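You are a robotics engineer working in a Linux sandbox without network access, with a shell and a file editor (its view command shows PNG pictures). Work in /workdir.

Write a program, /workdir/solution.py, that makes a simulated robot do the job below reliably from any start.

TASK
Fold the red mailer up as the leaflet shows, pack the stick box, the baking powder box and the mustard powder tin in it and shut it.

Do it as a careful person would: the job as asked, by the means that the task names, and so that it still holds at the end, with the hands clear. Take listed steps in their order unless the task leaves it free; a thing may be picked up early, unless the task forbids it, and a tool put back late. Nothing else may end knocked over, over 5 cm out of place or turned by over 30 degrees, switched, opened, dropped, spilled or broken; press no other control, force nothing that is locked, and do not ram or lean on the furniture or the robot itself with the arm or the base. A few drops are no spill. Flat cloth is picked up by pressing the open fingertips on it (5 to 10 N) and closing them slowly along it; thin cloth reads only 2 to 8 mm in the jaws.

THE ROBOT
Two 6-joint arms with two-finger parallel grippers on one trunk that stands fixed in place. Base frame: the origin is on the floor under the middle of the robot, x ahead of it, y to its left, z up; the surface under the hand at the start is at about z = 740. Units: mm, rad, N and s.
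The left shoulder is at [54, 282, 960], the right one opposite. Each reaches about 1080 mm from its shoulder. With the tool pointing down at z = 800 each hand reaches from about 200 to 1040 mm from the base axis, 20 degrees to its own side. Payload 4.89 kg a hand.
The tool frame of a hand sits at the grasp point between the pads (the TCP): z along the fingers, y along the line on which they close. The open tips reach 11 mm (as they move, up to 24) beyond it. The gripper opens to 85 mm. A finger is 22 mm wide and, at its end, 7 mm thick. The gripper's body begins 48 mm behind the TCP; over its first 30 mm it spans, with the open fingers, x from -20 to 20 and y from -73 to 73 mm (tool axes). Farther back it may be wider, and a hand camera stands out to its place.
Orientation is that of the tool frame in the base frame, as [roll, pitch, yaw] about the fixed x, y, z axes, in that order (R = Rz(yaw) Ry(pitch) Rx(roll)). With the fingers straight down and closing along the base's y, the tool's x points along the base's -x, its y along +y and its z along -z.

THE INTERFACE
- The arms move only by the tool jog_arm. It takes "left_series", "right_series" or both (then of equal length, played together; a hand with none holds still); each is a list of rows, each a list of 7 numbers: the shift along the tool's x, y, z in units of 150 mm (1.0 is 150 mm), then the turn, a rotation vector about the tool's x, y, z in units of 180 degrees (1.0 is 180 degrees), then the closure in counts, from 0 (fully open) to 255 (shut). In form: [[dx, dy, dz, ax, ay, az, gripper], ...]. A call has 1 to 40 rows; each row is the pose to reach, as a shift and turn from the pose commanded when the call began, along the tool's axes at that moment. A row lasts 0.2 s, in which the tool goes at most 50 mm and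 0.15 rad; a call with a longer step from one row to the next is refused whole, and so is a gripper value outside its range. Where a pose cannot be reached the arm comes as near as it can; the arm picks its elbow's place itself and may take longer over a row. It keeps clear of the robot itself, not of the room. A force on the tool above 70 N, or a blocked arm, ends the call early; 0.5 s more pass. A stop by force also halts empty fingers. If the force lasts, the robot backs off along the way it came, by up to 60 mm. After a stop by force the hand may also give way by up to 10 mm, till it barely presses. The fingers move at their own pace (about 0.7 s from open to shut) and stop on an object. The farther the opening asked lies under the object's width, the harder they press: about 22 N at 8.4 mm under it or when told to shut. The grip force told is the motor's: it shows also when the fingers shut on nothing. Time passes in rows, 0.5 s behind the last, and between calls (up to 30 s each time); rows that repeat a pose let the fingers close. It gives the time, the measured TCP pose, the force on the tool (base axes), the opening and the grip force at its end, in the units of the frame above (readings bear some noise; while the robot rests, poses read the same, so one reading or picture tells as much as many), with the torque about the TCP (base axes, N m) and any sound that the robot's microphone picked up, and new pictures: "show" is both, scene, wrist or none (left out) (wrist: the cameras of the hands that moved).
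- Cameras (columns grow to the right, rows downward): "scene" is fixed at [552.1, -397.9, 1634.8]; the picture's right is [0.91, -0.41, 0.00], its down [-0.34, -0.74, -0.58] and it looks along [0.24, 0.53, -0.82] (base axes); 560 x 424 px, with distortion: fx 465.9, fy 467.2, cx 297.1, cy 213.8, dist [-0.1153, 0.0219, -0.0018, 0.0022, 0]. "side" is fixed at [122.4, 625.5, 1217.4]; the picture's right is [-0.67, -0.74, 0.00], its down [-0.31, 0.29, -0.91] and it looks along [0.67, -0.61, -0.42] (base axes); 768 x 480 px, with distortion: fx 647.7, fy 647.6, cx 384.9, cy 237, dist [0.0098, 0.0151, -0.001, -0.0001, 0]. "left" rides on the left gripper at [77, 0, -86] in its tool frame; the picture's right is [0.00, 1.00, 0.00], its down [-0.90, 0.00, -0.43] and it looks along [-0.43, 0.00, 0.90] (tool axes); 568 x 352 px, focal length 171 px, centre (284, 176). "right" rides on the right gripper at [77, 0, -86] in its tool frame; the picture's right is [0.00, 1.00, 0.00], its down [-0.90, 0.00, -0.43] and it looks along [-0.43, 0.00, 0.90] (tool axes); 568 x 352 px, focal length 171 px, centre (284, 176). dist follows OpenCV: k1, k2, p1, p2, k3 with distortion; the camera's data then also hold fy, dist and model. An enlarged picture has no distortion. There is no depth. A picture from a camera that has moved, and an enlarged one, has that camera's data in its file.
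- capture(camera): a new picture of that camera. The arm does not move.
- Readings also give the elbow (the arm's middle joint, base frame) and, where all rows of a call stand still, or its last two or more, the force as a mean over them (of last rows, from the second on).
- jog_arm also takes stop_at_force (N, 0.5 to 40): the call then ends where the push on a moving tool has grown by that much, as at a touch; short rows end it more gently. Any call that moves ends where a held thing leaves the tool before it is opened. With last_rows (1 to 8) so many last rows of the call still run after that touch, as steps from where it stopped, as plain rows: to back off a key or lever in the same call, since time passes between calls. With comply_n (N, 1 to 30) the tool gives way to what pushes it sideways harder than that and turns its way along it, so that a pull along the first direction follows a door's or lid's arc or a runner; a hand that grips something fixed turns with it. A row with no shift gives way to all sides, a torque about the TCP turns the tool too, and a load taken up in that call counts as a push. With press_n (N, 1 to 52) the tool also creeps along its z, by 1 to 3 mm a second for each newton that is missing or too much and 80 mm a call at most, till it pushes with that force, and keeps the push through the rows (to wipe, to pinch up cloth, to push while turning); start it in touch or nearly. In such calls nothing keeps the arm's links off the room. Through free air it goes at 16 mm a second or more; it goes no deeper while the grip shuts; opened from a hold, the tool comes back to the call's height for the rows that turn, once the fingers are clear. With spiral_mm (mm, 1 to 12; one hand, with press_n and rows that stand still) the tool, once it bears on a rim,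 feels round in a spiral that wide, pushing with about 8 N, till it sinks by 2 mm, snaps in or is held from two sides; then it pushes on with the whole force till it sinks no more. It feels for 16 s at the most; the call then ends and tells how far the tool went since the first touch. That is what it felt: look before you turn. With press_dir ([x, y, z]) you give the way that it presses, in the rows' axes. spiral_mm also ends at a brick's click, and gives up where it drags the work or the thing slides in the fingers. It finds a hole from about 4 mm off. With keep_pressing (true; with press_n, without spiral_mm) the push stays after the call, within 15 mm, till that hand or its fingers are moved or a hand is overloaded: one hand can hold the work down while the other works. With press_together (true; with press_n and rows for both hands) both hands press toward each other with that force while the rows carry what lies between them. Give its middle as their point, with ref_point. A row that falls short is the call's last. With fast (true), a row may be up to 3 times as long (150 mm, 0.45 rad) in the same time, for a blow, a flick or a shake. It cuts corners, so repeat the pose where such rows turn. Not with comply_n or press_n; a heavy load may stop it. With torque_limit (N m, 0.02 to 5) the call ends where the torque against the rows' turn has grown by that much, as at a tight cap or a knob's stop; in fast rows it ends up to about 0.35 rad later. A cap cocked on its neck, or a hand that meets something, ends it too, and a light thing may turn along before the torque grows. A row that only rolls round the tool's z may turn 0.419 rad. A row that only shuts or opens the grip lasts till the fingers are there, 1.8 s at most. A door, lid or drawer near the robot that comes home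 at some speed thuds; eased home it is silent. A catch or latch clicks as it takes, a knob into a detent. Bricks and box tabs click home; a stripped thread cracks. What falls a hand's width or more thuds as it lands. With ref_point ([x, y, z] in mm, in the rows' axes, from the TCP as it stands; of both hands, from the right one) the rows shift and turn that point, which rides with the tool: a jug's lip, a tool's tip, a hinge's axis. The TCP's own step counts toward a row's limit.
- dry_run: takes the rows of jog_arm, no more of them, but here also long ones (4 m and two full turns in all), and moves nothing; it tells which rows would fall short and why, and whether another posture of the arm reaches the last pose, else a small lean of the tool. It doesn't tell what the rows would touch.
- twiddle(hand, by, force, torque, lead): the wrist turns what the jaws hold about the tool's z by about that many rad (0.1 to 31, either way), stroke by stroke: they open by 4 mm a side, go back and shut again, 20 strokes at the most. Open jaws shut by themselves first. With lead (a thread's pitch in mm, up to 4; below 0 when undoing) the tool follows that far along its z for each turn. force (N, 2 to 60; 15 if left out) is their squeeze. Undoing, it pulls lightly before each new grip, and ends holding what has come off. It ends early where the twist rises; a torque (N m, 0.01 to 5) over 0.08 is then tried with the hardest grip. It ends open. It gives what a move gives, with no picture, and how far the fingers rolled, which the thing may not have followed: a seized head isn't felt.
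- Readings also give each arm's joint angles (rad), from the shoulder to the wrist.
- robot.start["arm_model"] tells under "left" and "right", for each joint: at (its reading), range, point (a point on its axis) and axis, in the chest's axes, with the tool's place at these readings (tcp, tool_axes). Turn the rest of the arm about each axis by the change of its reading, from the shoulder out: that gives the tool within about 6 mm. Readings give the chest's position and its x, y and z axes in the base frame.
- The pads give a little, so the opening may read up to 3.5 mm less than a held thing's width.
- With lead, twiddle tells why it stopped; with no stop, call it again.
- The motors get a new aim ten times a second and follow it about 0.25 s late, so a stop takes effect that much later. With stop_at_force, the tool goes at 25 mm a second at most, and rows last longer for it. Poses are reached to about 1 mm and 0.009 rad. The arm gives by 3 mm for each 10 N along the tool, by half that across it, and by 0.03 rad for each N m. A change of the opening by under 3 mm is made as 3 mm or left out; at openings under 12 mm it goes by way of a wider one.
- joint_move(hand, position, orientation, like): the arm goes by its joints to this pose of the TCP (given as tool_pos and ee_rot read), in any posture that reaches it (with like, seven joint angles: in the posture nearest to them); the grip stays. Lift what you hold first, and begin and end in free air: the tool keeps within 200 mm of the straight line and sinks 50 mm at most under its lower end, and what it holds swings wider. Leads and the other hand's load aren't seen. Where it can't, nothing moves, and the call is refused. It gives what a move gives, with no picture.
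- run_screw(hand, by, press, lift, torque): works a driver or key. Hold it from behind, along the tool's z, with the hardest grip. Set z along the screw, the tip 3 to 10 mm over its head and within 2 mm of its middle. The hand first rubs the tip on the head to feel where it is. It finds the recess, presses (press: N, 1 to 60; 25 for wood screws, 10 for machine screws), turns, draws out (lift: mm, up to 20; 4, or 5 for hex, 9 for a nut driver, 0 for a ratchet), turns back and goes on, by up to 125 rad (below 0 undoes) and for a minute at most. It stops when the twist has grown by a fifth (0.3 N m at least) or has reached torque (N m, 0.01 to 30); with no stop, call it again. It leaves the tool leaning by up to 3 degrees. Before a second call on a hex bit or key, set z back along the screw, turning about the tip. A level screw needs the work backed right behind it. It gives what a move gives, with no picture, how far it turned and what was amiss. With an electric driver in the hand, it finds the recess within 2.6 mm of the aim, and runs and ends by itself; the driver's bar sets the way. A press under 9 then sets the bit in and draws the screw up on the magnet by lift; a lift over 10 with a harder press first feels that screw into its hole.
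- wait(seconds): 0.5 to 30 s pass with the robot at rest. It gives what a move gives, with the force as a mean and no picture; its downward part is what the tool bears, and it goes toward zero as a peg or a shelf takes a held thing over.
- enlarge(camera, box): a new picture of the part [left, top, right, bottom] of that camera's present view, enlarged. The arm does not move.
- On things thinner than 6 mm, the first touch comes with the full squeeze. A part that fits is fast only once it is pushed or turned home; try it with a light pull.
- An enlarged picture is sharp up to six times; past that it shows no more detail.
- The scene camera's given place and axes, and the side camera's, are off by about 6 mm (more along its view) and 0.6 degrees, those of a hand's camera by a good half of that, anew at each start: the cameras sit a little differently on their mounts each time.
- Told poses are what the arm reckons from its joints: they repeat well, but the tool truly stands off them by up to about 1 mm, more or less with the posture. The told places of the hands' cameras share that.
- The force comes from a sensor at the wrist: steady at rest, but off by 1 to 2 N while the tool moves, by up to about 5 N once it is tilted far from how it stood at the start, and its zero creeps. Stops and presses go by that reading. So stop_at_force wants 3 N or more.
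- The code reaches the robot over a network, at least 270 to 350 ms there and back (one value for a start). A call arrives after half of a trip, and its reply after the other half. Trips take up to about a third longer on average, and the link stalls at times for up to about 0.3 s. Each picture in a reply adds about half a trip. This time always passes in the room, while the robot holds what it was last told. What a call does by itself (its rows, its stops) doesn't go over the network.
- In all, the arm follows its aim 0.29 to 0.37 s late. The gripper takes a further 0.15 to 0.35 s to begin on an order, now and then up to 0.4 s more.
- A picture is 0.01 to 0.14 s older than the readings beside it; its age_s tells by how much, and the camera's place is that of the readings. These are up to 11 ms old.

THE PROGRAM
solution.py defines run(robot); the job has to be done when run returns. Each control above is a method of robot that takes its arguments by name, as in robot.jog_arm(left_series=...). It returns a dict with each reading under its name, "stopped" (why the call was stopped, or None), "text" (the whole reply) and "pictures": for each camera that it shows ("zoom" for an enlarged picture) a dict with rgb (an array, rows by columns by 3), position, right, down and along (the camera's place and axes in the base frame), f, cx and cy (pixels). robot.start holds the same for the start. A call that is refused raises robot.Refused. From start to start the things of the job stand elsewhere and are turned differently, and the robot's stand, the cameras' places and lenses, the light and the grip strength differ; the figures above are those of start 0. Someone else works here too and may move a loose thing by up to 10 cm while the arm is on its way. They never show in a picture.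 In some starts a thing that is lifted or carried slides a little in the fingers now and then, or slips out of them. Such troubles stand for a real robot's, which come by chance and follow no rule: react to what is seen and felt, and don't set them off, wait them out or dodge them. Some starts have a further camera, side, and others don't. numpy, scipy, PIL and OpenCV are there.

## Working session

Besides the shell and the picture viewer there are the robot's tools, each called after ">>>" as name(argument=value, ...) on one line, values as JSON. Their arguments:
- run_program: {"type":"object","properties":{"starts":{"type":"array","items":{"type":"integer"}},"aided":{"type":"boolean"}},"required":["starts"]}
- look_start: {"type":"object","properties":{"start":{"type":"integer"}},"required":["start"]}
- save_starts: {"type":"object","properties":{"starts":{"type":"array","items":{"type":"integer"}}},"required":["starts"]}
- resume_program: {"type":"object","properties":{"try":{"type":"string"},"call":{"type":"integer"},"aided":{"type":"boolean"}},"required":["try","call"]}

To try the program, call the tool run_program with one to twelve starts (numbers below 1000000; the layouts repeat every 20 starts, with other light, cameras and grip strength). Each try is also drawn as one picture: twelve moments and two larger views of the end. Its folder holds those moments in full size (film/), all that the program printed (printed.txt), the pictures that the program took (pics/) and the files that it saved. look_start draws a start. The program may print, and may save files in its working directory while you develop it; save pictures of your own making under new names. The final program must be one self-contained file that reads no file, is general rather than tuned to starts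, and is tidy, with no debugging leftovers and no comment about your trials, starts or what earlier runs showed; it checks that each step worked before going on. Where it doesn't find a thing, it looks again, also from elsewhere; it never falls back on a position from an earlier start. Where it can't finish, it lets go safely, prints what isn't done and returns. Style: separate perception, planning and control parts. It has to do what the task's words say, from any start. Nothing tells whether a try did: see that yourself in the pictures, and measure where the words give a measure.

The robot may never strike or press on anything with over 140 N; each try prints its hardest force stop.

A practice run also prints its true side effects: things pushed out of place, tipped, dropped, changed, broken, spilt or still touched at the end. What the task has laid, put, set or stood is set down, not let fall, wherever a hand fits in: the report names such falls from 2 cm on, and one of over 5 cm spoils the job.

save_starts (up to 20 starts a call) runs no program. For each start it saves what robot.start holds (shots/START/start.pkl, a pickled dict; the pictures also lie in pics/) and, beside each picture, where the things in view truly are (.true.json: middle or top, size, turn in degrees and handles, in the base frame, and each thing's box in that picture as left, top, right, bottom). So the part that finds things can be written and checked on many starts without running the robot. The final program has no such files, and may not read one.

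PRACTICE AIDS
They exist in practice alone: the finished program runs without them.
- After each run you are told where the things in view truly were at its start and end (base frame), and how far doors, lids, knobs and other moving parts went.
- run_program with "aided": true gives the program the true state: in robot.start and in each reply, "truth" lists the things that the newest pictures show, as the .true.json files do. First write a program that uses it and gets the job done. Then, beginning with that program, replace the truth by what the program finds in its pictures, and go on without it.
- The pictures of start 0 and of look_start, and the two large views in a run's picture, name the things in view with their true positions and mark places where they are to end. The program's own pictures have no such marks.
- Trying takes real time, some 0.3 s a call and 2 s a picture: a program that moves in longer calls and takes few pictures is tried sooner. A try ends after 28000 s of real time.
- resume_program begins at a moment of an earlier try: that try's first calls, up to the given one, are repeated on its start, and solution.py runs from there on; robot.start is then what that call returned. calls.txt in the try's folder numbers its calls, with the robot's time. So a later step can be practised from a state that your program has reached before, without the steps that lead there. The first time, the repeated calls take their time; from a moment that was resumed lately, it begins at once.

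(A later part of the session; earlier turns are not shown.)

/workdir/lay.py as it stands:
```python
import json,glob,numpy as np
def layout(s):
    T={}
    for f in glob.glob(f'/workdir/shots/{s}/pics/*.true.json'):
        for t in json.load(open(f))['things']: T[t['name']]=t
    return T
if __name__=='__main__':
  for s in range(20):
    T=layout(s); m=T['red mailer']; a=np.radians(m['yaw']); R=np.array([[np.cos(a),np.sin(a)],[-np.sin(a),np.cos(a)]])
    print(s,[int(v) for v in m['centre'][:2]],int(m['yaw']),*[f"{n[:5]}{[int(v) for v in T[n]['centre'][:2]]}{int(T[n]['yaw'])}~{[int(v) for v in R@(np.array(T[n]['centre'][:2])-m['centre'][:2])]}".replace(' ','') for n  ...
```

```bash
cd /workdir; cat src/g_*.py
```

```text
# ======================================================================================
# The job
# ======================================================================================
# Each step goes by the measured state, skips what is done and raises Trouble where it didn't work, so it can be run again.

def require(condition, complaint):
    if not condition:
        raise Trouble(complaint)


def find_everything(bench):
    views = bench.survey()
    for offset in (-70, 70, None):
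        bench.table = Table(views, TABLE_LEVEL)
        cover, bench.mailer = bench.table.find_blank()
        if cover > 0.5:
            break
        require(offset, "the mailer isn't to be found")
        views = bench.survey(offset)
    bench.table.find_leaflet(bench.mailer)
    for hand in bench.arms:
        bench.calibrate(hand)
    for view in views:
        view.correct(bench.errors[view.hand])
    for thing in THINGS:
        bench.search(thing, views)


def park(bench, thing, span):
    """Carry a thing, low over the table, to a spot outside a span."""
    def plan(hand):
        return plan_parking(bench.arms[hand], bench.table, bench.mailer, bench.others(thing), thing, bench.things[thing], span)

    hand, grip = bench.pick(thing, lambda hand: plan(hand)[0])
    _, spot, put = plan(hand)
    bench.carry(hand, grip.width, *bench.hands.route(hand, shifted(put, 12 * EZ, 0), grip.p[2] + 24))
    bench.lower(hand, put)
    bench.things[thing] = spot
    bench.release(hand)


def clear_the_way(bench):
    span = working_span(bench.mailer, working_frame(bench.table), bench.table)
    for thing in sorted(THINGS, key=lambda thing: -abs(bench.things[thing].origin[1])):
        if intrusion(thing, bench.things[thing], span) > 8:
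            park(bench, thing, span)


def pry(bench, hand, flap, side, camera=1):
    """Raise a flat flap by friction on its cut edge and crease it over, while the other hand holds the card down."""
    hands = bench.hands
    (start, *up), over, off = ([bench.placed(pose, side) for pose in way] for way in prying(flap, camera))
    inward = bench.mailer.frame.R @ (PANELS[flap.name].outward * (-side, -1, 0))
    bench.travel(hand, shifted(start, 60 * EZ))
    if bench.angle(flap.name, side) < 14:
        hands.move(hand, shifted(start, 6 * EZ))
        hands.move(hand, shifted(start, -5 * EZ), step=1, stop_at_force=4)
        for newtons in (*range(6, flap.push - 3, 8), flap.push):
            hands.press(hand, newtons, inward)
            require((hands.aim[hand].p - start.p) @ inward < 35, "the fingers found no hold on the card's edge")
        edge = hands.aim[hand]
        hands.move(hand, *[shifted(edge, height * EZ) for height in range(1, flap.lift + 1)],
                   press_n=flap.push, press_dir=list(map(float, inward @ edge.R)))
        hands.move(hand, *up, step=6)
        hands.sync(hand)
    hands.move(hand, *over, step=6)
    hands.move(hand, *off, step=15)
    bench.expect(flap_angles(flap, flap.rest), side)
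    bench.look(hand, [sided(flap.name, side)])
    require(raised(bench, flap, side), "a flap didn't come up")


def raised(bench, flap, side):
    return sum(bench.angle(name, side) for name in flap_angles(flap, 0)) > flap.rest - 17


def raise_a_flap(bench, flaps):
    """See that one of these flaps stands up from the blank, wherever that lies; returns the flap and its side."""
    for flap, side in flaps:
        if raised(bench, flap, side):
            return flap, side
    flap, side, hand, camera, R = plan_prying(bench.arms, bench.table, bench.mailer.frame, flaps)
    bench.rest(hand)
    planned_at = bench.mailer.frame
    bench.hold_down(other(hand), flap, bench.placed(standing(flap.anchor, R, 5), side), flap.press)
    bench.look(hand)
    require(apart(planned_at, bench.mailer.frame) < 15, "the blank has moved")
    pry(bench, hand, flap, side, camera)
    return flap, side


def place_the_blank(bench):
    """Draw the blank by a raised flap to where both arms can fold it."""
    goal = working_frame(bench.table)
    for _ in range(5):
        if apart(bench.mailer.frame, goal) < 20:
            return
        flap, side = raise_a_flap(bench, list(product((FRONT_FLAP, WING_FLAP), (1, -1))))
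        hand, camera, frames = plan_drag(bench.arms, bench.table, bench.mailer, goal, flap, side)
        bench.release(hand)
        bench.rest(other(hand))
        bench.look(hand, [sided(flap.name, side)])
        require(apart(frames[0], bench.mailer.frame) < 30, "the blank has moved")
        way = [mirrored(pose, side) for pose in handle_grip(flap, camera)]
        bench.travel(hand, bench.placed(way[0]))
        bench.hands.move(hand, *map(bench.placed, way[1:]), step=15)
        bench.pinch(hand, "raised flap", 1, 6)
        eased = shifted(way[-1], EZ * np.clip(0.3 * bench.hands.force(hand)[2], 0, 4), 0)
        bench.hands.move(hand, *[frame.pose(eased) for frame in frames], step=12, turn=0.06)
        bench.mailer = Mailer(frames[-1], bench.mailer.angles)
        bench.hands.move(hand, *map(bench.placed, way[::-1]), step=10)
        bench.look(hand, [sided(flap.name, side)], 25)
    raise Trouble("the blank doesn't come to its place")


def hold_side(bench, side):
    """Hold the blank down by the flat side panel opposite the hand that works."""
    pose = bench.placed(standing((-200, 0), leaning(25, 180, FRONT), 5), side)
    if bench.hold_down(HANDS[-side], "side panel", pose, 30):
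        bench.look(HANDS[side])


def crease(bench, side, pushing, angles, entry, back, step=8):
    """Get behind a flap by way of the entry offsets, push it from the first angle to the second, and let it return to the third."""
    first, most, last = angles
    bench.reach(side, shifted(pushing(first), entry[0]))
    bench.work(side, [shifted(pushing(first), entry[1]), pushing(first)], step=20)
    bench.work(side, map(pushing, np.linspace(first, most, 24)), step=step)
    bench.work(side, map(pushing, np.linspace(most, last, 10)), step=2 * step)
    bench.draw_back(HANDS[side], back)


def lift_the_lid(bench, side):
    """Crease the back wall's fold by lifting the lid by its raised wing."""
    hand = HANDS[side]
    bench.hold_down(other(hand), "base", bench.placed(standing((-30, -10), leaning(35, 180, FRONT), 5), side), 30)
    bench.look(hand, [sided(WING, side)])
    back, wing = bench.angle("back"), bench.angle(WING, side)
    bench.reach(side, wing_grip(back, wing, 85, 40))
    bench.work(side, [wing_grip(back, wing, 27, 40), wing_grip(back, wing)], step=20)
    bench.pinch(hand, "wing", 1, 6)
    bench.work(side, [wing_grip(angle, wing) for angle in np.linspace(back, 70, 16)], step=10)
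    bench.work(side, [wing_grip(angle, wing) for angle in np.linspace(70, 35, 6)], step=20)
    bench.draw_back(hand, 60, 40)
    bench.expect({"back": 32})
    bench.look(hand, ["back", sided(WING, side)])
    require(bench.angle("back") > 22, "the lid didn't come up")


def raise_the_walls(bench):
    raise_a_flap(bench, [(FRONT_FLAP, 1), (FRONT_FLAP, -1)])
    side = 1 if bench.angle("back") > 22 else raise_a_flap(bench, [(WING_FLAP, 1), (WING_FLAP, -1)])[1]
    if bench.angle("back") <= 22:
        lift_the_lid(bench, side)
    if bench.angle("back") < 66:
        hold_side(bench, side)
        crease(bench, side, pushing_back_wall, (20, 165, 65), (vec(110, 0, 20), vec(90, 0, 0)), 130, 15)
        bench.expect({"back": 77})
        bench.look(HANDS[side], ["back", "front", sided(WING, side)])
        require(bench.angle("back") >= 66, "the back wall doesn't stay up")
    if bench.angle("front") < 68:
        hold_side(bench, side)
        crease(bench, side, pushing_front_wall, (bench.angle("front") - 20, 160, 65), (vec(0, -40, 30), vec(0, -25, 5)), 70)
        bench.expect({"front": 78})
        bench.look(HANDS[side], ["front", "back"])
        require(bench.angle("front") >= 68, "the front wall doesn't stay up")


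def turn_in_the_ears(bench):
    for side in (1, -1):
        ears = [ear for ear in (FRONT_EAR, BACK_EAR) if bench.angle(ear, side) < 72]
        if ears:
            hold_side(bench, side)
            for ear in ears:
                crease(bench, side, partial(pushing_ear, ear), (-25, 168, 70), (vec(90, 0, 50), vec(45, 0, 5)), 130)
                bench.expect({ear: 85}, side)
            bench.look(HANDS[side], ["front", "back"] + [sided(ear, side) for ear in ears])
            require(all(bench.angle(ear, side) >= 72 for ear in ears), "an ear doesn't stay in")


def hold_ears(bench, side):
    """Press on the ears of a side, which sets the front and back wall upright for the other side's inner wall."""
    hand, hands = HANDS[side], bench.hands
    for _ in range(3):
        bench.look(hand, ["front", "back"])
        poses = [on_ears(*walls) for walls in np.linspace((bench.angle("front"), bench.angle("back")), (90, 90), 5)]
        bench.reach(side, shifted(poses[0], 45 * EZ))
        bench.holds[hand] = Hold("ears", None, 60, 60)
        bench.work(side, [shifted(poses[0], 14 * EZ)])
        bench.work(side, [shifted(poses[0], -16 * EZ)], step=3, stop_at_force=4)
        for a, b in zip(poses, poses[1:]):
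            hands.press(hand, 8, rows=2, width=b.width, by=(bench.placed(b, side).p - bench.placed(a, side).p) * (1, 1, 0))
        hands.press(hand, 20, rows=6, keep_pressing=True)
        if abs(hands.aim[hand].p[2] - bench.placed(poses[-1], side).p[2] + 3) < 6:
            return
    raise Trouble("the fingers find no hold on the ears")


def locked(bench, side):
    return abs(bench.angle(OUTER, side) - 90) < 12 and abs(sum(bench.angle(name, side) for name in (OUTER, TOP, INNER)) - 270) < 25


def flatten_wing(bench, side):
    """Bend a wing back out of the way of the hand that folds the side wall under it."""
    pushing, wing = partial(flattening_wing, bench.angle("back") + bench.angle("lid") - 90), bench.angle(WING, side)
    crease(bench, side, pushing, (wing + 20, -50, 20), (vec(0, -20, 60), vec(0, -10, 25)), 70, 12)
    bench.expect({WING: 0}, side)
    bench.look(HANDS[side], ["back", "lid", sided(WING, side)])
    require(bench.angle(WING, side) < 30, "a wing stays in the way")


def fold_side(bench, side):
    """Raise the outer wall, roll the inner wall over the ears and press its tabs into the slots."""
    if locked(bench, side):
        return
    hand, hands, creases = HANDS[side], bench.hands, [sided(name, side) for name in (OUTER, INNER)]
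    if locked(bench, -side):
        bench.hold_wall(-side, standing((EAR_X, -5), leaning(30, -90, FRONT), 35, 10))
    else:
        inside = standing(INNER_FLAP.anchor, leaning(15, 205, heading(220)), 5)
        bench.hold_down(other(hand), "inside", bench.placed(inside, side), INNER_FLAP.press, 120)
    bench.look(hand, ["front", "back", sided(WING, side)])
    if bench.angle(WING, side) > (22 if locked(bench, -side) else 65):
        flatten_wing(bench, side)
    if bench.angle(OUTER, side) < 28:
        if not raised(bench, INNER_FLAP, side):
            pry(bench, hand, INNER_FLAP, side)
        bench.reach(side, inner_wall_grip(0, 75, 110, 40))
        bench.work(side, [inner_wall_grip(0, 75, width=40)], step=20)
        bench.pinch(hand, "inner wall", 1, 6)
        bench.work(side, [inner_wall_grip(outer, 75 + outer / 4) for outer in (*range(11, 89, 11), 75, 60, 50)], step=20)
        bench.draw_back(hand, 45, 50)
        bench.expect(side_angles(38, 87, 6), side)
        bench.look(hand, creases)
        require(bench.angle(OUTER, side) >= 28, "the outer wall doesn't stay up")
    start = rolling(45, 138)
    bench.reach(side, shifted(start, vec(70, 0, 15)))
    bench.work(side, [shifted(start, 45 * EX), start], step=12)
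    bench.holds[hand] = Hold("rolled wall", 55, 80, 0)
    bench.work(side, [rolling(*row) for row in stages([(45, 138), (70, 158), (90, 180), (90, 200), (90, 215)], 4)], step=12)
    bench.expect({**side_angles(90, 213, 7), FRONT_EAR: 90, BACK_EAR: 90}, side)
    if not locked(bench, -side):
        hold_ears(bench, -side)
    bench.work(side, [rolling(*row) for row in stages([(90, 215), (90, 235), (90, 250), (90, 260)], 4)], step=12)
    bench.work(side, [locking(28, hands.aim[hand].width)])
    bench.pinch(hand, "doubled wall", 6, 14)
    hands.set_opening(hand, 15)
    bench.work(side, [locking(13, 15)], step=5)
    clicks = hands.clicks
    hands.press(hand, 20)
    for newtons in (35, 45):
        hands.press(hand, newtons)
        hands.press(hand, newtons, width=0)
        hands.press(hand, newtons, rows=6, width=16)
        if hands.clicks >= clicks + 2:
            break
    hands.move(hand, shifted(hands.aim[hand], 10 * EZ))
    hands.sync(hand)
    bench.release(hand)
    if not locked(bench, -side):
        bench.release(other(hand))
    sprung = bench.mailer.folded({sided(name, side): angle for name, angle in side_angles(57, 174, 40).items()})
    bench.expect(WALLS_UP, side)
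    bench.look(hand, ["front", "back", sided(WING, side), *creases], 12, sprung if hands.clicks < clicks + 2 else None)
    require(locked(bench, side), "the side wall's tabs didn't go home")


def fold_the_sides(bench):
    for side in sorted((1, -1), key=lambda side: -bench.angle(WING, side)):
        fold_side(bench, side)


def fold_wings_and_tuck(bench):
    for side in (-1, 1):
        if bench.angle(WING, side) < 80:
            bench.release(HANDS[side])
            bench.hold_wall(-side, wall_grip(30))
            bench.look(HANDS[side], [sided(WING, side), "lid"])
            pushing, first = partial(pushing_wing, bench.angle("lid")), bench.angle(WING, side) - 18
            crease(bench, side, pushing, (first, 182, 80), np.outer((-50, -25), pushing(first).R[:, 2]), 60, 12)
            bench.expect({WING: 91}, side)
            bench.look(HANDS[side], [sided(WING, side), "lid"])
            require(bench.angle(WING, side) >= 80, "a wing doesn't stay in")
    if bench.angle("tuck") < 30 or bench.angle("lid") > -26:
        bench.release("right")
        if bench.hold_wall(-1, wall_grip(30)):
            bench.look("right", ["lid", "tuck"])
        now = bench.angle("lid"), bench.angle("tuck")
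        bench.reach(1, tuck_grip(*now, 115, 50))
        bench.work(1, [tuck_grip(*now, width=50)], step=20)
        bench.pinch("right", "tuck flap", 1, 6)
        bench.work(1, [tuck_grip(*row) for row in stages([now, (-72, 88), (-36, 44)], 10)], step=12)
        bench.draw_back("right", 60, 50)
        bench.expect({"lid": -35, "tuck": 44})
        bench.look("right", ["lid", "tuck"])
        require(bench.angle("tuck") >= 30 and bench.angle("lid") <= -26, "the lid doesn't stay back")


def look_inside(bench, hand, thing, views=len(OVERHEAD)):
    """Measure the box from above; returns the place in its frame where a thing lies in it, or None."""
    bench.rest(other(hand))
    for pose in OVERHEAD[:views]:
        bench.travel(hand, bench.placed(pose))
        view = bench.view(hand, around(bench.mailer.frame.point([(0, 0, 0), (0, 0, 70)]), 125))
        if not bench.locate(view):
            bench.look(hand, wander=25)
        frame = bench.mailer.frame
        for overlap, at in find_thing(view, thing, TABLE_LEVEL + CARD):
            if overlap > 0.6 and over_the_base(frame, at):
                bench.things[thing] = at
                return Frame(frame.local(at.origin), at.yaw - frame.yaw)
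    return None


def put_in(bench, packing):
    thing, hands = packing.thing, bench.hands

    def plan(hand):
        grip = plan_packing_grip(bench.arms[hand], bench.table, bench.mailer, bench.others(thing), packing, bench.things[thing])
        require(grip, f"the {thing.name} can't be gripped where it lies")
        return grip

    hand, grip = bench.pick(thing, plan)
    put = standing(packing.spot, packing.R, CARD + 8, grip.width)
    beside = shifted(put, vec(200 * bench.arms[hand].inward, -70, 22), 0)
    bench.carry(hand, grip.width, *hands.route(hand, bench.placed(beside), grip.p[2] + 24))
    bench.look(other(hand))
    bench.rest(other(hand))
    way = shifted(beside, 63 * EZ), shifted(put, vec(0, -70, 85)), shifted(put, 85 * EZ)
    bench.carry(hand, grip.width, *map(bench.placed, way))
    short = bench.lower(hand, bench.placed(put))
    require(short < 12, f"the {thing.name} doesn't go into the box")
    hands.set_opening(hand, grip.width + 5)
    del bench.holds[hand]
    bench.things[thing] = Frame(bench.placed(put).p, 0)
    hands.move(hand, bench.placed(shifted(put, 95 * EZ, grip.width + 5)), step=15)
    return hand


def pack(bench, packing):
    """Put a thing in and push it to its place, clear of the next one's spot."""
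    thing, push = packing.thing, packing.push
    hand = bench.hand_for(thing) if thing in bench.things else "right"
    outside = thing in bench.things and not over_the_base(bench.mailer.frame, bench.things[thing])
    at = look_inside(bench, hand, thing, 1 if outside else len(OVERHEAD))
    if at is None:
        hand = put_in(bench, packing)
        at = look_inside(bench, hand, thing)
    for _ in range(3):
        if at is None or not push or at.origin @ push.way > push.goal - 5:
            break
        start = max(push.start, at.origin @ push.way - push.gap - 6)
        bench.travel(hand, bench.placed(pushing_thing(push, at.origin, start, 105)))
        poses = [pushing_thing(push, at.origin, along) for along in (start, push.goal - push.gap, push.goal - push.gap - 4)]
        bench.hands.move(hand, bench.placed(shifted(poses[0], 16 * EZ)), step=15)
        require(not bench.hands.move(hand, bench.placed(poses[0]), step=6, stop_at_force=5), "the fingers don't fit in")
        bench.hands.move(hand, *map(bench.placed, poses[1:]), step=8)
        bench.hands.move(hand, bench.placed(shifted(poses[-1], 100 * EZ)), step=20)
        at = look_inside(bench, hand, thing)
    require(at, f"the {thing.name} isn't to be seen in the box")
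    require(fits_in(thing, at), f"the {thing.name} lies in the lid's way")


def pack_the_things(bench):
    for packing in PACKINGS:
        pack(bench, packing)


def shut_the_lid(bench):
    if bench.angle("lid") > 84:
        return
    hands = bench.hands
    bench.hold_wall(-1, wall_grip(30))
    bench.look("right", ["lid", "tuck"])
    lid, tuck = bench.angle("lid"), bench.angle("tuck")
    keys = [(lid, tuck, 50)] + [key for key in ((-16, 44, 50), (0, 52, 52), (12, 68, 50)) if key[0] > lid and key[1] >= tuck - 5]
    start = lowering_lid(*keys[0])
    bench.reach(1, shifted(start, vec(0, 15, 30)))
    bench.work(1, [shifted(start, 15 * EY), start], step=15)
    bench.work(1, [lowering_lid(*row) for row in stages(keys + [(14, 85, 48), (14, 100, 46), (14, 114, 44)], 5)], step=10)
    bench.rest("left")
    bench.work(1, [lowering_lid(*row) for row in stages([(14, 114, 44), (30, 114, 40), (45, 114, 38), (55, 114, 36), (66, 114, 34)], 5)], step=10)
    bench.work(1, [tucking(*row) for row in stages([(66, 114, 34, 34), (73, 106, 27, 36), (79, 98, 17, 40)], 5)], step=10)
    bench.work(1, [pressing_lid(*row) for row in stages([(79, 46), (82, 85)], 9) + [(85, 85), (88, 85), (90, 85)]], step=6)
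    hands.press("right", 10, rows=5)
    hands.move("right", shifted(hands.aim["right"], 40 * EZ), step=8)
    hands.sync("right")
    hands.move("right", shifted(hands.aim["right"], bench.mailer.frame.R @ vec(0, -100, 120)))
    bench.expect({"lid": 90, "tuck": 88})
    bench.look("right", ["lid", "tuck"], 15)
    require(bench.angle("lid") > 84, "the lid doesn't stay shut")


def recover(bench):
    """Let go of everything and measure the mailer afresh."""
    for hand in bench.arms:
        bench.let_go(hand)
    if bench.mailer is not None:
        bench.rest("left")
        bench.look("right", [name for name in HINGES if name not in (TOP, sided(TOP, -1))], 25)


STEPS = (("find the mailer and the things", find_everything), ("clear the way", clear_the_way),
         ("draw the blank to the middle", place_the_blank), ("raise the front and back wall", raise_the_walls),
         ("turn in the ears", turn_in_the_ears), ("fold the side walls", fold_the_sides),
         ("fold the wings and the tuck flap", fold_wings_and_tuck), ("pack the things", pack_the_things),
         ("shut the lid", shut_the_lid))


def run(robot):
    bench = Bench(robot)
    for index, (name, step) in enumerate(STEPS):
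        for tries_left in (3, 2, 1, 0):
            try:
                step(bench)
                break
            except (Trouble, robot.Refused) as trouble:
                print(f"{name}: {trouble}")
                try:
                    recover(bench)
                except (Trouble, robot.Refused) as trouble:
                    print(f"{name}: {trouble}")
                if not tries_left:
                    print("Not done:", "; ".join(name for name, _ in STEPS[index:]))
                    return
    for hand in bench.arms:
        bench.rest(hand)
    print("The mailer is folded, packed and shut.")
```

```bash
cd /workdir; cat dev.py build.py ed.py sm.sh lg.sh dry.py t7.py
```

```text
# ---------------- development harness ----------------
import pickle as _pk, time as _tm
_VERBOSE = True; _now = [None]
np.set_printoptions(precision=1, suppress=True, linewidth=220)
_N = {'front wall': 'front', 'back wall': 'back', 'lid': 'lid', 'tuck flap': 'tuck'}
for _a, _s in (('right', 1), ('left', -1)):
    _N.update({f'{_a} {k}': (v, _s) for k, v in (('front ear', 'front ear'), ('back ear', 'back ear'), ('outer wall', 'outer'), ('wall top', 'top'), ('inner wall', 'inner'), ('lid wing', 'wing'))})
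def _ab(n): return n[:2] if isinstance(n, str) else ''.join(w[0] for w in n[0].split()) + 'RL'[n[1] < 0]
class _Spy:
    def __init__(s, r): s.r, s.start, s.Refused, s.n, s.truth = r, r.start, r.Refused, _N0, {}
    def __getattr__(s, k):
        def call(**kw):
            with open('states.pkl', 'ab') as f: _pk.dump((s.n, _now[0], _state(_bench)), f)
            s.n += 1
            rep = getattr(s.r, k)(**kw)
            if rep.get('truth'): s.truth = {t['name'].replace('red mailer ', ''): t for t in rep['truth']}
            if rep.get('stopped') and 'as was asked' not in rep['stopped']: _log('STOP', rep['stopped'][:150])
            for l in rep['text'].splitlines():
                if l.startswith('heard') or 'short by' in l: _log(l[:150])
            if _VERBOSE and k == 'jog_arm' and _bench.mailer is not None:
                h = [x[:-7] for x in kw if x.endswith('_series')][0]; F = _bench.mailer.frame; m = s.truth.get('red mailer', {})
                with open('calls_log.txt', 'a') as f: print(f'[{s.n}]', h[0], len(kw[h + '_series']), kw.get('press_n', ''), F.local(rep[h + '_tool_pos']), 'F', np.array(rep[h + '_wrist_force']) @ F.R, 'w', rep[h + '_gripper_width'],
                    m.get('centre', ''), m.get('yaw', ''), m.get('tilt', ''), ' '.join(f"{_ab(k)}={s.truth[n]['now']:.0f}" for n, k in _N.items() if abs(s.truth.get(n, {}).get('now', 0)) > 4), file=f)
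            return rep
        return call
def _log(*a):
    with open('log.txt', 'a') as f: print(f'[{_spy.n}]', *a, file=f)
def _cmp(m):
    T = _spy.truth; t = T.get('red mailer'); o = ''
    if t: o = f"at {m.values()[[0,1,3]]} err {np.r_[m.frame.origin[:2]-t['centre'][:2], np.degrees(wrap(m.frame.yaw-np.radians(t['yaw'])))]} tilt {t['tilt']} "
    else: o = f"at {m.values()[[0,1,3]]} "
    for n, k in _N.items():
        tr = T.get(n, {}).get('now')
        if abs(m.angles[k]) > 4 or (tr is not None and abs(tr) > 4): o += f"{_ab(k)}={m.angles[k]:.0f}" + (f"/{tr:.0f} " if tr is not None else ' ')
    return o
_locate_mailer = locate_mailer
def locate_mailer(view, prior, loose, errors, wander):
    t = _tm.process_time(); fit = _locate_mailer(view, prior, loose, errors, wander)
    _log('LOOK', view.hand[0], f'sup {support(fit):.2f} mis {mismatch(view, fit.mailer):.3f} {_tm.process_time()-t:.1f}s', _cmp(fit.mailer))
    _pk.dump(dict(hand=view.hand, picture=view.picture, tool=tuple(view.tool), white=_bench.white[view.hand], errors=errors, prior=[p.values() for p in prior], loose=list(loose), wander=wander,
                  truth=_spy.truth, other=tuple(_bench.hands.aim[other(view.hand)]), fit=fit.mailer.values()), open(f'look{_spy.n:04d}.pkl', 'wb'))
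    return fit
_find_thing = find_thing
def find_thing(view, thing, level, **kw):
    r = _find_thing(view, thing, level, **kw); t = _spy.truth.get(thing.name)
    if r and view.f > 175: _log('THING', thing.name[:5], *[f"{o:.2f} {f.origin[:2]} {np.degrees(f.yaw):.0f}" for o, f in r[:2]], '' if not t else f"true {t['centre']} {t['yaw']} tilt {t['tilt']}")
    return r
def _traced(f, name):
    def g(*a, **k):
        _log('>', name, *[getattr(x, 'name', x) for x in a[1:] if isinstance(x, (str, int, Thing, Flap))])
        try: return f(*a, **k)
        except Trouble as e: _log('TROUBLE', name, e); raise
    return g
_recover = recover
def recover(b):
    if _STOP: raise SystemExit
    _recover(b)
for _n in 'park pry hold_side crease lift_the_lid hold_ears flatten_wing fold_side put_in recover'.split(): globals()[_n] = _traced(globals()[_n], _n)
for _n in 'hold_down hold_wall pick search'.split(): setattr(Bench, _n, _traced(getattr(Bench, _n), _n))
_calibrate = Bench.calibrate
def _cal(self, hand):
    _calibrate(self, hand); t = self.table; _log('CAL', self.errors[hand], _cmp(self.mailer), 'table', t.front, t.back, t.right, t.left)
Bench.calibrate = _cal
_pinch = Bench.pinch
def _pin(self, hand, name, *a):
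    try: _pinch(self, hand, name, *a)
    finally: _log('pinch', name, self.hands.opening(hand), self.hands.force(hand))
Bench.pinch = _pin
def _state(b):
    return dict(errors=b.errors, white=b.white, table=b.table and dict(front=b.table.front, back=b.table.back, left=b.table.left, right=b.table.right), mailer=b.mailer and b.mailer.values(),
                things={k.name: (*v.origin, v.yaw) for k, v in b.things.items()}, holds={h: (v[0] if isinstance(v[0], str) else 'x', *v[1:]) for h, v in b.holds.items()},
                aim={h: (a.p, a.R, a.width) for h, a in b.hands.aim.items()}, model=b.hands.robot.start['arm_model'], size=b.hands.readings['size'], f=b.hands.readings['f'],
                readings={k: v for k, v in b.hands.readings.items() if k.startswith(('left_', 'right_', 'chest'))})
def _stepped(name, f):
    def g(b):
        _log('=====', name); _now[0] = name
        with open('states.pkl', 'ab') as fh: _pk.dump((_spy.n, name, _state(b)), fh)
        if _STOP and name.startswith(_STOP): raise SystemExit
        return f(b)
    return name, g
STEPS = tuple(_stepped(*s) for s in STEPS)
_init = Bench.__init__
def _binit(self, robot):
    global _bench
    _bench = self
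    if _RESUME:
        S = _RESUME[1]; z = np.zeros((*S['size'], 3), np.uint8)
        robot.start = {**S['readings'], 'arm_model': S['model'], 'pictures': {h: dict(rgb=z, f=S['f']) for h in ('left', 'right')}}
        globals()['table_white'] = lambda *a: None
    _init(self, robot)
    if _RESUME:
        self.errors, self.white, self.holds = S['errors'], S['white'], {h: Hold(*v) for h, v in S['holds'].items()}
        self.table = Table.__new__(Table); self.table.__dict__.update(S['table'], level=TABLE_LEVEL)
        self.mailer = Mailer.from_values(S['mailer']); self.hands.aim = {h: Pose(*a) for h, a in S['aim'].items()}
        self.things = {t: Frame(S['things'][t.name][:3], S['things'][t.name][3]) for t in THINGS if t.name in S['things']}
Bench.__init__ = _binit
_run = run
def run(robot):
    global _spy, STEPS
    _spy = _Spy(robot)
    if _RESUME: STEPS = STEPS[[n for n, _ in STEPS].index(_RESUME[0]):]
    if 'experiment' in globals():
        b = Bench(_spy); _now[0] = _RESUME and _RESUME[0]
        try: experiment(b)
        except Trouble as e: print('TROUBLE', e)
        return
    try: _run(_spy)
    except SystemExit: pass
"""build.py [final] | [stop=prefix] [resume=RUN:call] [extra=file]"""
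import sys,glob,pickle,base64,zlib
s=''.join(open(f).read() for f in sorted(glob.glob('/workdir/src/[a-g]_*.py')))
o=dict(a.split('=') if '=' in a else (a,1) for a in sys.argv[1:])
if 'final' not in o:
    res='None'; n0=0
    if 'resume' in o:
        r,c=o['resume'].split(':'); n0=int(c); f=open(glob.glob(f'/workdir/runs/{r}*/states.pkl')[0],'rb')
        while True:
            n,name,S=pickle.load(f)
            if n==n0: break
        res=f"__import__('pickle').loads(__import__('base64').b64decode({base64.b64encode(pickle.dumps((name,S)))!r}))"
    s+=f"\n_STOP={o.get('stop')!r}\n_N0={n0}\n_RESUME={res}\n"
    if 'extra' in o: s+=open(o['extra']).read()
    s+=open('/workdir/dev.py').read()
open('/workdir/solution.py','w').write(s); compile(s,'s','exec')
def sub(f,a,b):
    f='/workdir/src/'+{'a':'a_geometry','b':'b_mailer','c':'c_arm','d':'d_perception','e':'e_planning','f':'f_control','g':'g_job'}[f]+'.py'
    s=open(f).read(); assert s.count(a)==1,(f,a,s.count(a)); open(f,'w').write(s.replace(a,b))
def between(f,a,b,new):
    f='/workdir/src/'+{'a':'a_geometry','b':'b_mailer','c':'c_arm','d':'d_perception','e':'e_planning','f':'f_control','g':'g_job'}[f]+'.py'
    s=open(f).read(); assert s.count(a)==1,(f,a,s.count(a)); i=s.index(a); j=s.index(b,i+1) if b else len(s); open(f,'w').write(s[:i]+new+s[j:])
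#!/bin/sh
# sm.sh RUN : one-line-per-event summary of all starts of runs matching RUN
for d in /workdir/runs/$1*; do echo "## $(basename $d) $(tail -1 $d/log.txt | cut -d' ' -f1) $(tr '\n' '|' < $d/printed.txt | cut -c1-600)"; grep -E "TROUBLE|STOP|short by" $d/log.txt | grep -v "held thing left" | cut -c1-140 | head -${N:-8}; done
#!/bin/sh
# lg.sh RUN [from [to]] : compact log
d=$(ls -d /workdir/runs/$1*|head -1); awk -v a=${2:-0} -v b=${3:-9999} -F'[][]' '$2>=a && $2<=b' $d/${F:-log}.txt | sed 's/ tilt 0 / /; s/(the readings.*//; s/; the commanded.*//' | sed -E 's/ (fr|ba|[fb]e[RL]|[oti][RL]|w[RL])=(8[7-9]|9[0-3])(\/(8[7-9]|9[0-3]))?\b//g; s/\.0,/,/g; s/\.0\]/]/g; s/  +/ /g; s/\[ /[/g' | grep -v "held thing left" | cut -c1-${W:-210}
"""kinematic dry run of the whole job on the true layouts: least margins per step"""
exec(open('/workdir/t7.py').read())
from lay import layout
import collections
def dry(s,goal_x=None,wing=None):
    S=pickle.load(open(f'shots/{s}/start.pkl','rb')); T=layout(s); V=[]
    for h in('left','right'):
        P=S['pictures'][h]; V.append(View(h,P,Pose(np.array(S[h+'_tool_pos']),Rotation.from_euler('xyz',S[h+'_ee_rot']).as_matrix()),table_white(P,740),np.zeros(6)))
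    tab=Table(V,740); sc,m=tab.find_blank(); tab.find_leaflet(m)
    class R: start=S; Refused=KeyError
    b=Bench(R); b.table=tab; fr=lambda n:Frame([*T[n]['centre'][:2],740],np.radians(T[n]['yaw']))
    b.mailer=Mailer(fr('red mailer')); b.things={k:fr(k.name) for k in THINGS}; H=b.hands; worst=collections.defaultdict(lambda:np.full(3,999.))
    def follow(paths,step=40,turn=.14,**o):
        fs=[f.name for f in __import__('traceback').extract_stack()]; fs=[f for f in fs if f not in('follow','move','press','work','<module>','dry','he','reach','set_opening')]
        fl=sys._getframe(1)
        while fl.f_code.co_name in('move','press','work','reach','set_opening','travel','fly_both','draw_back'): fl=fl.f_back
        key='/'.join(fs[-3:])+f':{fl.f_lineno}'
        for row in H.rows(paths,step,turn):
            H.aim.update(row)
            for h in row:
                B=b.arms[h].balls(row[h]); worst[key]=np.minimum(worst[key],[b.arms[h].margin(row[h]),room(B,tab),gap(B,b.arms[other(h)].balls(H.aim[other(h)]))])
        H.clicks+=1; return False
    H.follow=follow; H.sync=lambda *a:None; H.force=lambda h:np.zeros(3)
    b.view=lambda *a:None; b.locate=lambda *a,**k:True; b.glance=lambda *a:True; b.pinch=lambda h,*a:H.set_opening(h,0); b.carries=lambda *a:True
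    G=globals(); G['require']=lambda *a:None; G.setdefault('hold_ears_',hold_ears)
    def he(bench,side):
        try: hold_ears_(bench,side)
        except Trouble: pass
    G['hold_ears']=he; ex=b.expect
    b.expect=lambda a,side=1:ex({**a,'front':46} if a=={'back':77} else a,side)
    def li(bench,hand,thing,views=3):
        bench.rest(other(hand)); bench.travel(hand,bench.placed(OVERHEAD[0])); at=bench.things[thing]; n=getattr(b,'n',{}); b.n=n
        if not over_the_base(bench.mailer.frame,at): return None
        n[thing]=n.get(thing,0)+1; return Frame(bench.mailer.frame.local(at.origin) if n[thing]==1 else vec(45,35,3),0)
    G['look_inside']=li
    for name,f in STEPS[1:]:
        try: f(b)
        except Trouble as e: print('  TROUBLE',name,e)
    print(s,'x',round(b.mailer.frame.origin[0]),'back',tab.back)
    for k,v in worst.items():
        if v[0]<LIM[0] or v[1]<LIM[1] or v[2]<LIM[2]: print('   ',k,v.round())
    return b
LIM=(8,0,0)
if __name__=='__main__':
    for s in (sys.argv[1:] or range(20)): dry(int(s))
import sys,pickle,glob
src=''.join(open(f).read() for f in sorted(glob.glob('/workdir/src/[a-g]_*.py'))); exec(src)
def load(run,n):
    L=pickle.load(open(glob.glob(f'/workdir/runs/{run}*/look{int(n):04d}.pkl')[0],'rb'))
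    return L,View(L['hand'],L['picture'],Pose(*L['tool']),L['white'],L['errors'][L['hand']] if isinstance(L['errors'],dict) else L['errors'])
def state(run,n):
    f=open(glob.glob(f'/workdir/runs/{run}*/states.pkl')[0],'rb')
    while True:
        k,name,S=pickle.load(f)
        if k==n: return S
np.set_printoptions(precision=1,suppress=True,linewidth=200)
import json
from PIL import Image
def pic(path):
    J=json.load(open(path[:-4]+'.json')); P={k:(np.array(v) if isinstance(v,list) else v) for k,v in J.items()}; P['rgb']=np.array(Image.open(path).convert('RGB'))
    A=np.array([P[k] for k in ('right','down','along')]); R=A.T@CAMERA_AXES
    return P,Pose(P['position']-R@CAMERA_PLACE,R)
```

```bash
cd /workdir; ./sm.sh 059; ./lg.sh 059_start4 | cut -c1-200 | grep -v THING | head -150
```

```text
## 059_start0 [156] find the mailer and the things: the pictures of the blank don't agree|find the mailer and the things: the pictures of the blank don't agree|find the mailer and the things: the pictures of the blank don't agree|find the mailer and the things: the pictures of the blank don't agree|Not done: find the mailer and the things; clear the way; draw the blank to the middle; raise the front and back wall; turn in the ears; fold the side walls; fold the wings and the tuck flap; pack the things; shut the lid|
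## 059_start1 [215] draw the blank to the middle: the fingers missed the raised flap|raise the front and back wall: a pose is out of reach|raise the front and back wall: a pose is out of reach|raise the front and back wall: a pose is out of reach|raise the front and back wall: a pose is out of reach|Not done: raise the front and back wall; turn in the ears; fold the side walls; fold the wings and the tuck flap; pack the things; shut the lid|
[164] right hand out of reach, approached as far as the arm can: row 4 (row 4: the arm would meet the robot's body; short by 15.0 mm and 0.0
[164] TROUBLE crease a pose is out of reach
[178] right hand out of reach, approached as far as the arm can: row 4 (row 4: the arm would meet the robot's body; short by 14.0 mm and 0.0
[179] right hand out of reach, approached as far as the arm can: row 1 (row 1: the arm would meet the robot's body; short by 7.0 mm and 0.0 
[179] TROUBLE crease a pose is out of reach
[193] right hand out of reach, approached as far as the arm can: row 4 (row 4: the arm would meet the robot's body; short by 13.0 mm and 0.0
[194] right hand out of reach, approached as far as the arm can: row 1 (row 1: the arm would meet the robot's body; short by 6.0 mm and 0.0 
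[194] TROUBLE crease a pose is out of reach
## 059_start2 [198] raise the front and back wall: a pose is out of reach|raise the front and back wall: a pose is out of reach|raise the front and back wall: a pose is out of reach|raise the front and back wall: a pose is out of reach|Not done: raise the front and back wall; turn in the ears; fold the side walls; fold the wings and the tuck flap; pack the things; shut the lid|
[145] right hand out of reach, approached as far as the arm can: row 4 (row 4: the arm would meet the robot's body; short by 8.0 mm and 0.0 
[146] right hand out of reach, approached as far as the arm can: row 1 (row 1: the arm would meet the robot's body; short by 8.0 mm and 0.0 
[146] TROUBLE crease a pose is out of reach
[160] right hand out of reach, approached as far as the arm can: row 4 (row 4: the arm would meet the robot's body; short by 11.0 mm and 0.0
[161] right hand out of reach, approached as far as the arm can: row 1 (row 1: the arm would meet the robot's body; short by 6.0 mm and 0.0 
[161] TROUBLE crease a pose is out of reach
[175] right hand out of reach, approached as far as the arm can: row 4 (row 4: the arm would meet the robot's body; short by 10.0 mm and 0.0
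[176] right hand out of reach, approached as far as the arm can: row 1 (row 1: the arm would meet the robot's body; short by 4.0 mm and 0.0 
## 059_start4 [457] draw the blank to the middle: the fingers missed the raised flap|fold the side walls: the side wall's tabs didn't go home|The mailer is folded, packed and shut.|
[301] TROUBLE fold_side the side wall's tabs didn't go home
[0] ===== find the mailer and the things
[36] CAL {'left': array([0.3, -2.4, 1.1, 0.2, -0.1, 0.5]), 'right': array([0.5, -2.5, -5.8, 0. , -0.3, 0.4])} at [659.4 -71.7 -61.4] err [-0.6 0.3 -0.4] table 498.0 946.0 -670.0 566.0
[36] > search stick box
[38] > search baking powder box
[40] > search mustard powder tin
[42] ===== clear the way
[42] > park baking powder box
[42] > pick baking powder box
[53] ===== draw the blank to the middle
[54] > hold_down left front 45
[60] LOOK r sup 0.84 mis 0.001 0.5s at [659.4 -71.9 -61.5] err [-0.6 0.1 -0.5] 
[60] > pry right front -1 1
[72] LOOK r sup 0.86 mis 0.001 0.7s at [662.4 -70.5 -61.7] err [-0.6 0.5 -0.7] fr=60/60 
[77] LOOK l sup 0.91 mis 0.000 0.7s at [660.2 -69.9 -61.5] err [-0.8 1.1 -0.5] fr=59/60 
[80] pinch raised flap 7.2 [3.2 0.7 7.9]
[80] > recover
[85] LOOK r sup 0.85 mis 0.000 1.3s at [673.7 -63.5 -62.6] err [-0.3 0.5 -0.6] fr=60/60 
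[85] ===== draw the blank to the middle
[88] LOOK l sup 0.86 mis 0.000 0.6s at [674. -63.6 -62.3] err [0. 0.4 -0.3] fr=59/60 
[91] pinch raised flap 3.0 [1. 0.7 7.2]
[95] LOOK l sup 0.89 mis 0.000 0.6s at [599.8 0.3 -89.9] err [-0.2 0.3 0.1] fr=59/60 
[95] ===== raise the front and back wall
[95] > hold_down left ('wing', 1) 40
[101] LOOK r sup 0.80 mis 0.000 0.7s at [600. -0.5 -90. ] err [-1. 0.5 0. ] fr=60 
[101] > pry right ('wing', 1) 1 1
[112] LOOK r sup 0.82 mis 0.000 0.7s at [600.3 -0.5 -90. ] err [-0.7 -0.5 -0. ] fr=59 wR=52/52 
[112] > lift_the_lid 1
[112] > hold_down left base 30
[119] LOOK r sup 0.82 mis 0.000 0.6s at [599.2 -0.4 -90. ] err [-0.8 -0.4 0. ] fr=59/60 wR=52 
[122] pinch wing 3.0 [-0.5 3.6 1.3]
[128] LOOK r sup 0.86 mis 0.011 0.5s at [599.1 -0.7 -90.3] err [0.1 0.3 -0.3] fr=59/60 ba=27/28 wR=52 
[128] > hold_side 1
[128] > hold_down left side panel 30
[135] LOOK r sup 0.84 mis 0.011 0.4s at [598.2 -0.7 -90.1] err [0.2 -0.7 -0.1] fr=59/60 ba=25/26 wR=52/52 
[135] > crease 1 130 15
[142] LOOK r sup 0.77 mis 0.003 0.7s at [596.7 -0.4 -90.6] err [-0.3 -0.4 -0.6] fr=45/46 ba=79/75 li=7/12 wR=39/40 beL=0/-8 
[142] > hold_side 1
[142] > hold_down left side panel 30
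[142] > crease 1 70
[149] LOOK r sup 0.75 mis 0.004 0.6s at [604.3 -0.2 -88.8] err [0.3 -0.2 -0.8] fr=76/76 ba=74/73 li=10/12 feR=-6 wR=40/40 feL=-0/-6 beL=-0/-8 
[149] ===== turn in the ears
[149] > hold_side 1
[149] > hold_down left side panel 30
[149] > crease 1 130
[154] > crease 1 130
[161] LOOK r sup 0.79 mis 0.012 0.6s at [604.1 0.5 -88.7] err [0.1 0.5 -0.7] fr=69/69 ba=65/65 li=12 feR=85 beR=83/84 wR=44/45 feL=-6/-6 beL=-0/-8 
[161] > hold_side -1
[161] > hold_down right side panel 30
[169] LOOK l sup 0.84 mis 0.000 0.5s at [604. 0.3 -88.6] err [-0. 0.3 -0.6] fr=69/69 ba=64/65 li=13/12 feR=84/85 beR=83/84 wR=45/45 feL=-6 
[169] > crease -1 130
[174] > crease -1 130
[181] LOOK l sup 0.78 mis 0.000 0.6s at [603.9 0.1 -88.6] err [-0.1 0.1 -0.6] fr=67/68 ba=65/66 li=13 feR=84/85 beR=84/84 wR=45/45 feL=84 beL=83/84 
[181] ===== fold the side walls
[181] > fold_side 1
[181] > hold_down left inside 40 120
[189] LOOK r sup 0.82 mis 0.014 0.6s at [604.3 0.3 -88.8] err [-0.7 0.3 -0.8] fr=67/68 ba=65/66 li=13/12 feR=84/85 beR=85/84 wR=45 feL=84/84 beL=83/84 
[189] > pry right ('inner', 1) 1
[200] LOOK r sup 0.79 mis 0.016 0.5s at [604.8 0.9 -88.8] err [-0.2 0.9 -0.8] fr=67/68 ba=65/66 li=13/12 feR=85/85 beR=84/84 tR=12 iR=60 wR=44 feL=84/84 beL=83/84 
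[203] pinch inner wall 3.0 [2. -1.3 0.2]
[208] LOOK r sup 0.79 mis 0.016 0.5s at [605. 1. -88.8] err [0. 1. -0.8] fr=67/68 ba=65/66 li=13/12 feR=84/85 beR=84/84 oR=36/38 tR=6 iR=39 wR=44 feL=84/84 beL=83/84 
[211] > hold_ears -1
[215] LOOK l sup 0.80 mis 0.000 0.5s at [604.7 2. -88.6] err [-0.3 -0. -0.6] fr=67/68 ba=65/66 li=12/12 tR=7/9 iR=116/115 wR=44/45 feL=84 beL=83 
[227] LOOK l sup 0.75 mis 0.009 0.5s at [604.4 2.8 -88.6] err [-0.6 -0.2 -0.6] fr=78/78 ba=75/77 li=10/8 tR=7/9 iR=116/116 wR=44/32 feL=83 beL=84 
[239] pinch doubled wall 9.1 [1. 3.9 0.1]
[247] heard: click, click
[256] LOOK r sup 0.71 mis 0.030 0.6s at [607.7 6.1 -90.4] err [-0.3 1.1 -0.4] li=9/8/94 wR=44/23 feL=83/83 beL=85/84 
[256] > fold_side -1
[256] > hold_wall 1
[259] pinch side wall 9.5 [-1.6 -1. -1.4]
[261] LOOK l sup 0.74 mis 0.014 0.5s at [608.2 6.5 -90.2] err [0.2 0.5 -0.2] li=8/8 wR=44/23 feL=81 beL=84 
[261] > pry left ('inner', 1) -1
[272] LOOK l sup 0.76 mis 0.016 0.5s at [608.4 6.5 -90.3] err [0.4 0.5 -0.3] li=9/8 wR=44/23 feL=82 beL=84 tL=12 iL=62 
[275] pinch inner wall 2.7 [0. 0.2 0.5]
[280] LOOK l sup 0.70 mis 0.017 0.5s at [608.1 6.2 -90.3] err [0.1 0.2 -0.3] li=9/8 wR=44/23 feL=83 beL=84 oL=34 tL=6 iL=41/38 
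[287] pinch doubled wall 9.9 [0.7 2. 1.4]
[301] LOOK l sup 0.75 mis 0.018 1.2s at [607.8 7.5 -90.1] err [-0.2 -0.5 -0.1] li=10/8 wR=44/23 oL=52 tL=40 iL=77 
[301] TROUBLE fold_side the side wall's tabs didn't go home
[301] > recover
[307] LOOK r sup 0.70 mis 0.005 0.7s at [607.6 8.8 -90.5] err [0.6 0.8 -0.5] li=10/8 wR=24/23 oL=45 tL=41 iL=80 
[307] ===== fold the side walls
[307] > fold_side 1
[307] > fold_side -1
[307] > hold_wall 1
[310] pinch side wall 9.5 [-0.9 -0.7 -1.2]
[312] LOOK l sup 0.81 mis 0.000 0.4s at [607.7 9.6 -90.4] err [-0.3 -0.4 -0.4] li=9/8 wR=24/23 oL=51 tL=40 iL=79 
[318] pinch doubled wall 9.1 [0.6 1.6 0.7]
[327] heard: click, click
[332] LOOK l sup 0.80 mis 0.000 0.5s at [607.9 9.4 -90.6] err [-0.1 -0.6 0.4] li=9/8 wR=23/23 
[332] ===== fold the wings and the tuck flap
[332] > hold_wall 1
[333] LOOK l sup 0.78 mis 0.000 0.4s at [607.8 9.5 -90.6] err [-0.2 -0.5 0.4] li=9/8 wR=23/23 
[333] > crease -1 60 12
[340] LOOK l sup 0.82 mis 0.002 0.4s at [608.1 9.1 -90.7] err [0.1 0.1 0.3] li=8/8 wR=23/23 
[342] > hold_wall -1
[345] pinch side wall 9.5 [-0.1 1.6 0.7]
[347] LOOK r sup 0.76 mis 0.000 0.4s at [608.1 10.2 -91. ] err [0.1 1.2 -0. ] li=8/8 wR=23/23 
[347] > crease 1 60 12
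[354] LOOK r sup 0.75 mis 0.003 0.4s at [608.2 10.8 -91. ] err [0.2 1.8 0. ] li=8/8 
[354] > hold_wall -1
[357] pinch tuck flap 3.0 [-0.5 -0.1 -0.3]
[362] LOOK r sup 0.81 mis 0.003 0.4s at [607.9 10.6 -91.1] err [-0.1 1.6 -0.1] li=-33/-32 tu=40 wL=86/88 
[362] ===== pack the things
[367] LOOK l sup 0.87 mis 0.006 0.3s at [607.6 9.9 -90.8] err [-0.4 0.9 0.2] li=-33/-32 tu=40/40 
[367] > put_in
[367] > pick stick box
[377] LOOK r sup 0.83 mis 0.004 0.4s at [607.9 10.6 -91.1] err [-0.1 1.6 -0.1] li=-33 tu=40/40 
[384] LOOK l sup 0.83 mis 0.002 0.3s at [605.8 9.1 -91.2] err [-0.2 0.1 -0.2] li=-33/-31 tu=40/40 
[391] LOOK l sup 0.89 mis 0.010 0.3s at [609.1 9.3 -91.2] err [0.1 0.3 -0.2] li=-33/-31 tu=40/40 
[394] LOOK r sup 0.90 mis 0.006 0.3s at [608.4 9.2 -91.4] err [-0.6 0.2 -0.4] li=-33/-31 tu=40/40 
[394] > put_in
[394] > pick baking powder box
[404] LOOK l sup 0.82 mis 0.003 0.4s at [609.2 8.5 -91. ] err [0.2 -0.5 -0. ] li=-33 tu=40/40 
[411] LOOK r sup 0.85 mis 0.003 0.3s at [608.2 9.5 -91.3] err [-0.8 0.5 -0.3] li=-32/-31 tu=40/40 
[418] LOOK r sup 0.85 mis 0.002 0.3s at [608.1 9.4 -91.3] err [-0.9 0.4 -0.3] li=-32/-31 tu=40/40 
[419] LOOK r sup 0.87 mis 0.005 0.3s at [608.1 9.1 -91.3] err [-0.9 0.1 -0.3] li=-32/-31 tu=40/40 
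[419] > put_in
[419] > pick mustard powder tin
[429] LOOK l sup 0.81 mis 0.003 0.4s at [609.3 8.7 -91.1] err [0.3 -0.3 -0.1] li=-33 tu=40/40 
[436] LOOK r sup 0.83 mis 0.003 0.3s at [608.6 8.9 -91.3] err [-0.4 -0.1 -0.3] li=-32/-31 tu=40/40 
[438] LOOK r sup 0.74 mis 0.019 0.4s at [609.2 8.7 -91.2] err [0.2 -0.3 -0.2] li=-32/-31 tu=40/40 
[438] ===== shut the lid
[438] > hold_wall -1
[441] pinch side wall 9.5 [0.7 1.3 1. ]
[443] LOOK r sup 0.81 mis 0.002 0.4s at [609. 10.3 -91.4] err [-0. 1.3 -0.4] li=-32/-31 tu=40 
[457] LOOK r sup 0.87 mis 0.010 0.4s at [608.9 10.6 -91.9] err [-0.1 1.6 0.1] li=92/91 tu=88/88 
```

```bash
cd /workdir; python3 dry.py 1 2 5 16 2>&1 | tail -40
```

```text
1 x 522 back 822.0
2 x 518 back 818.0
5 x 474 back 774.0
    turn_in_the_ears/crease:1545 [  3. 217. 314.]
    fold_the_sides/fold_side/travel:1655 [ -1. 325. 133.]
    fold_the_sides/fold_side:1656 [  3. 317. 104.]
16 x 502 back 802.0
```

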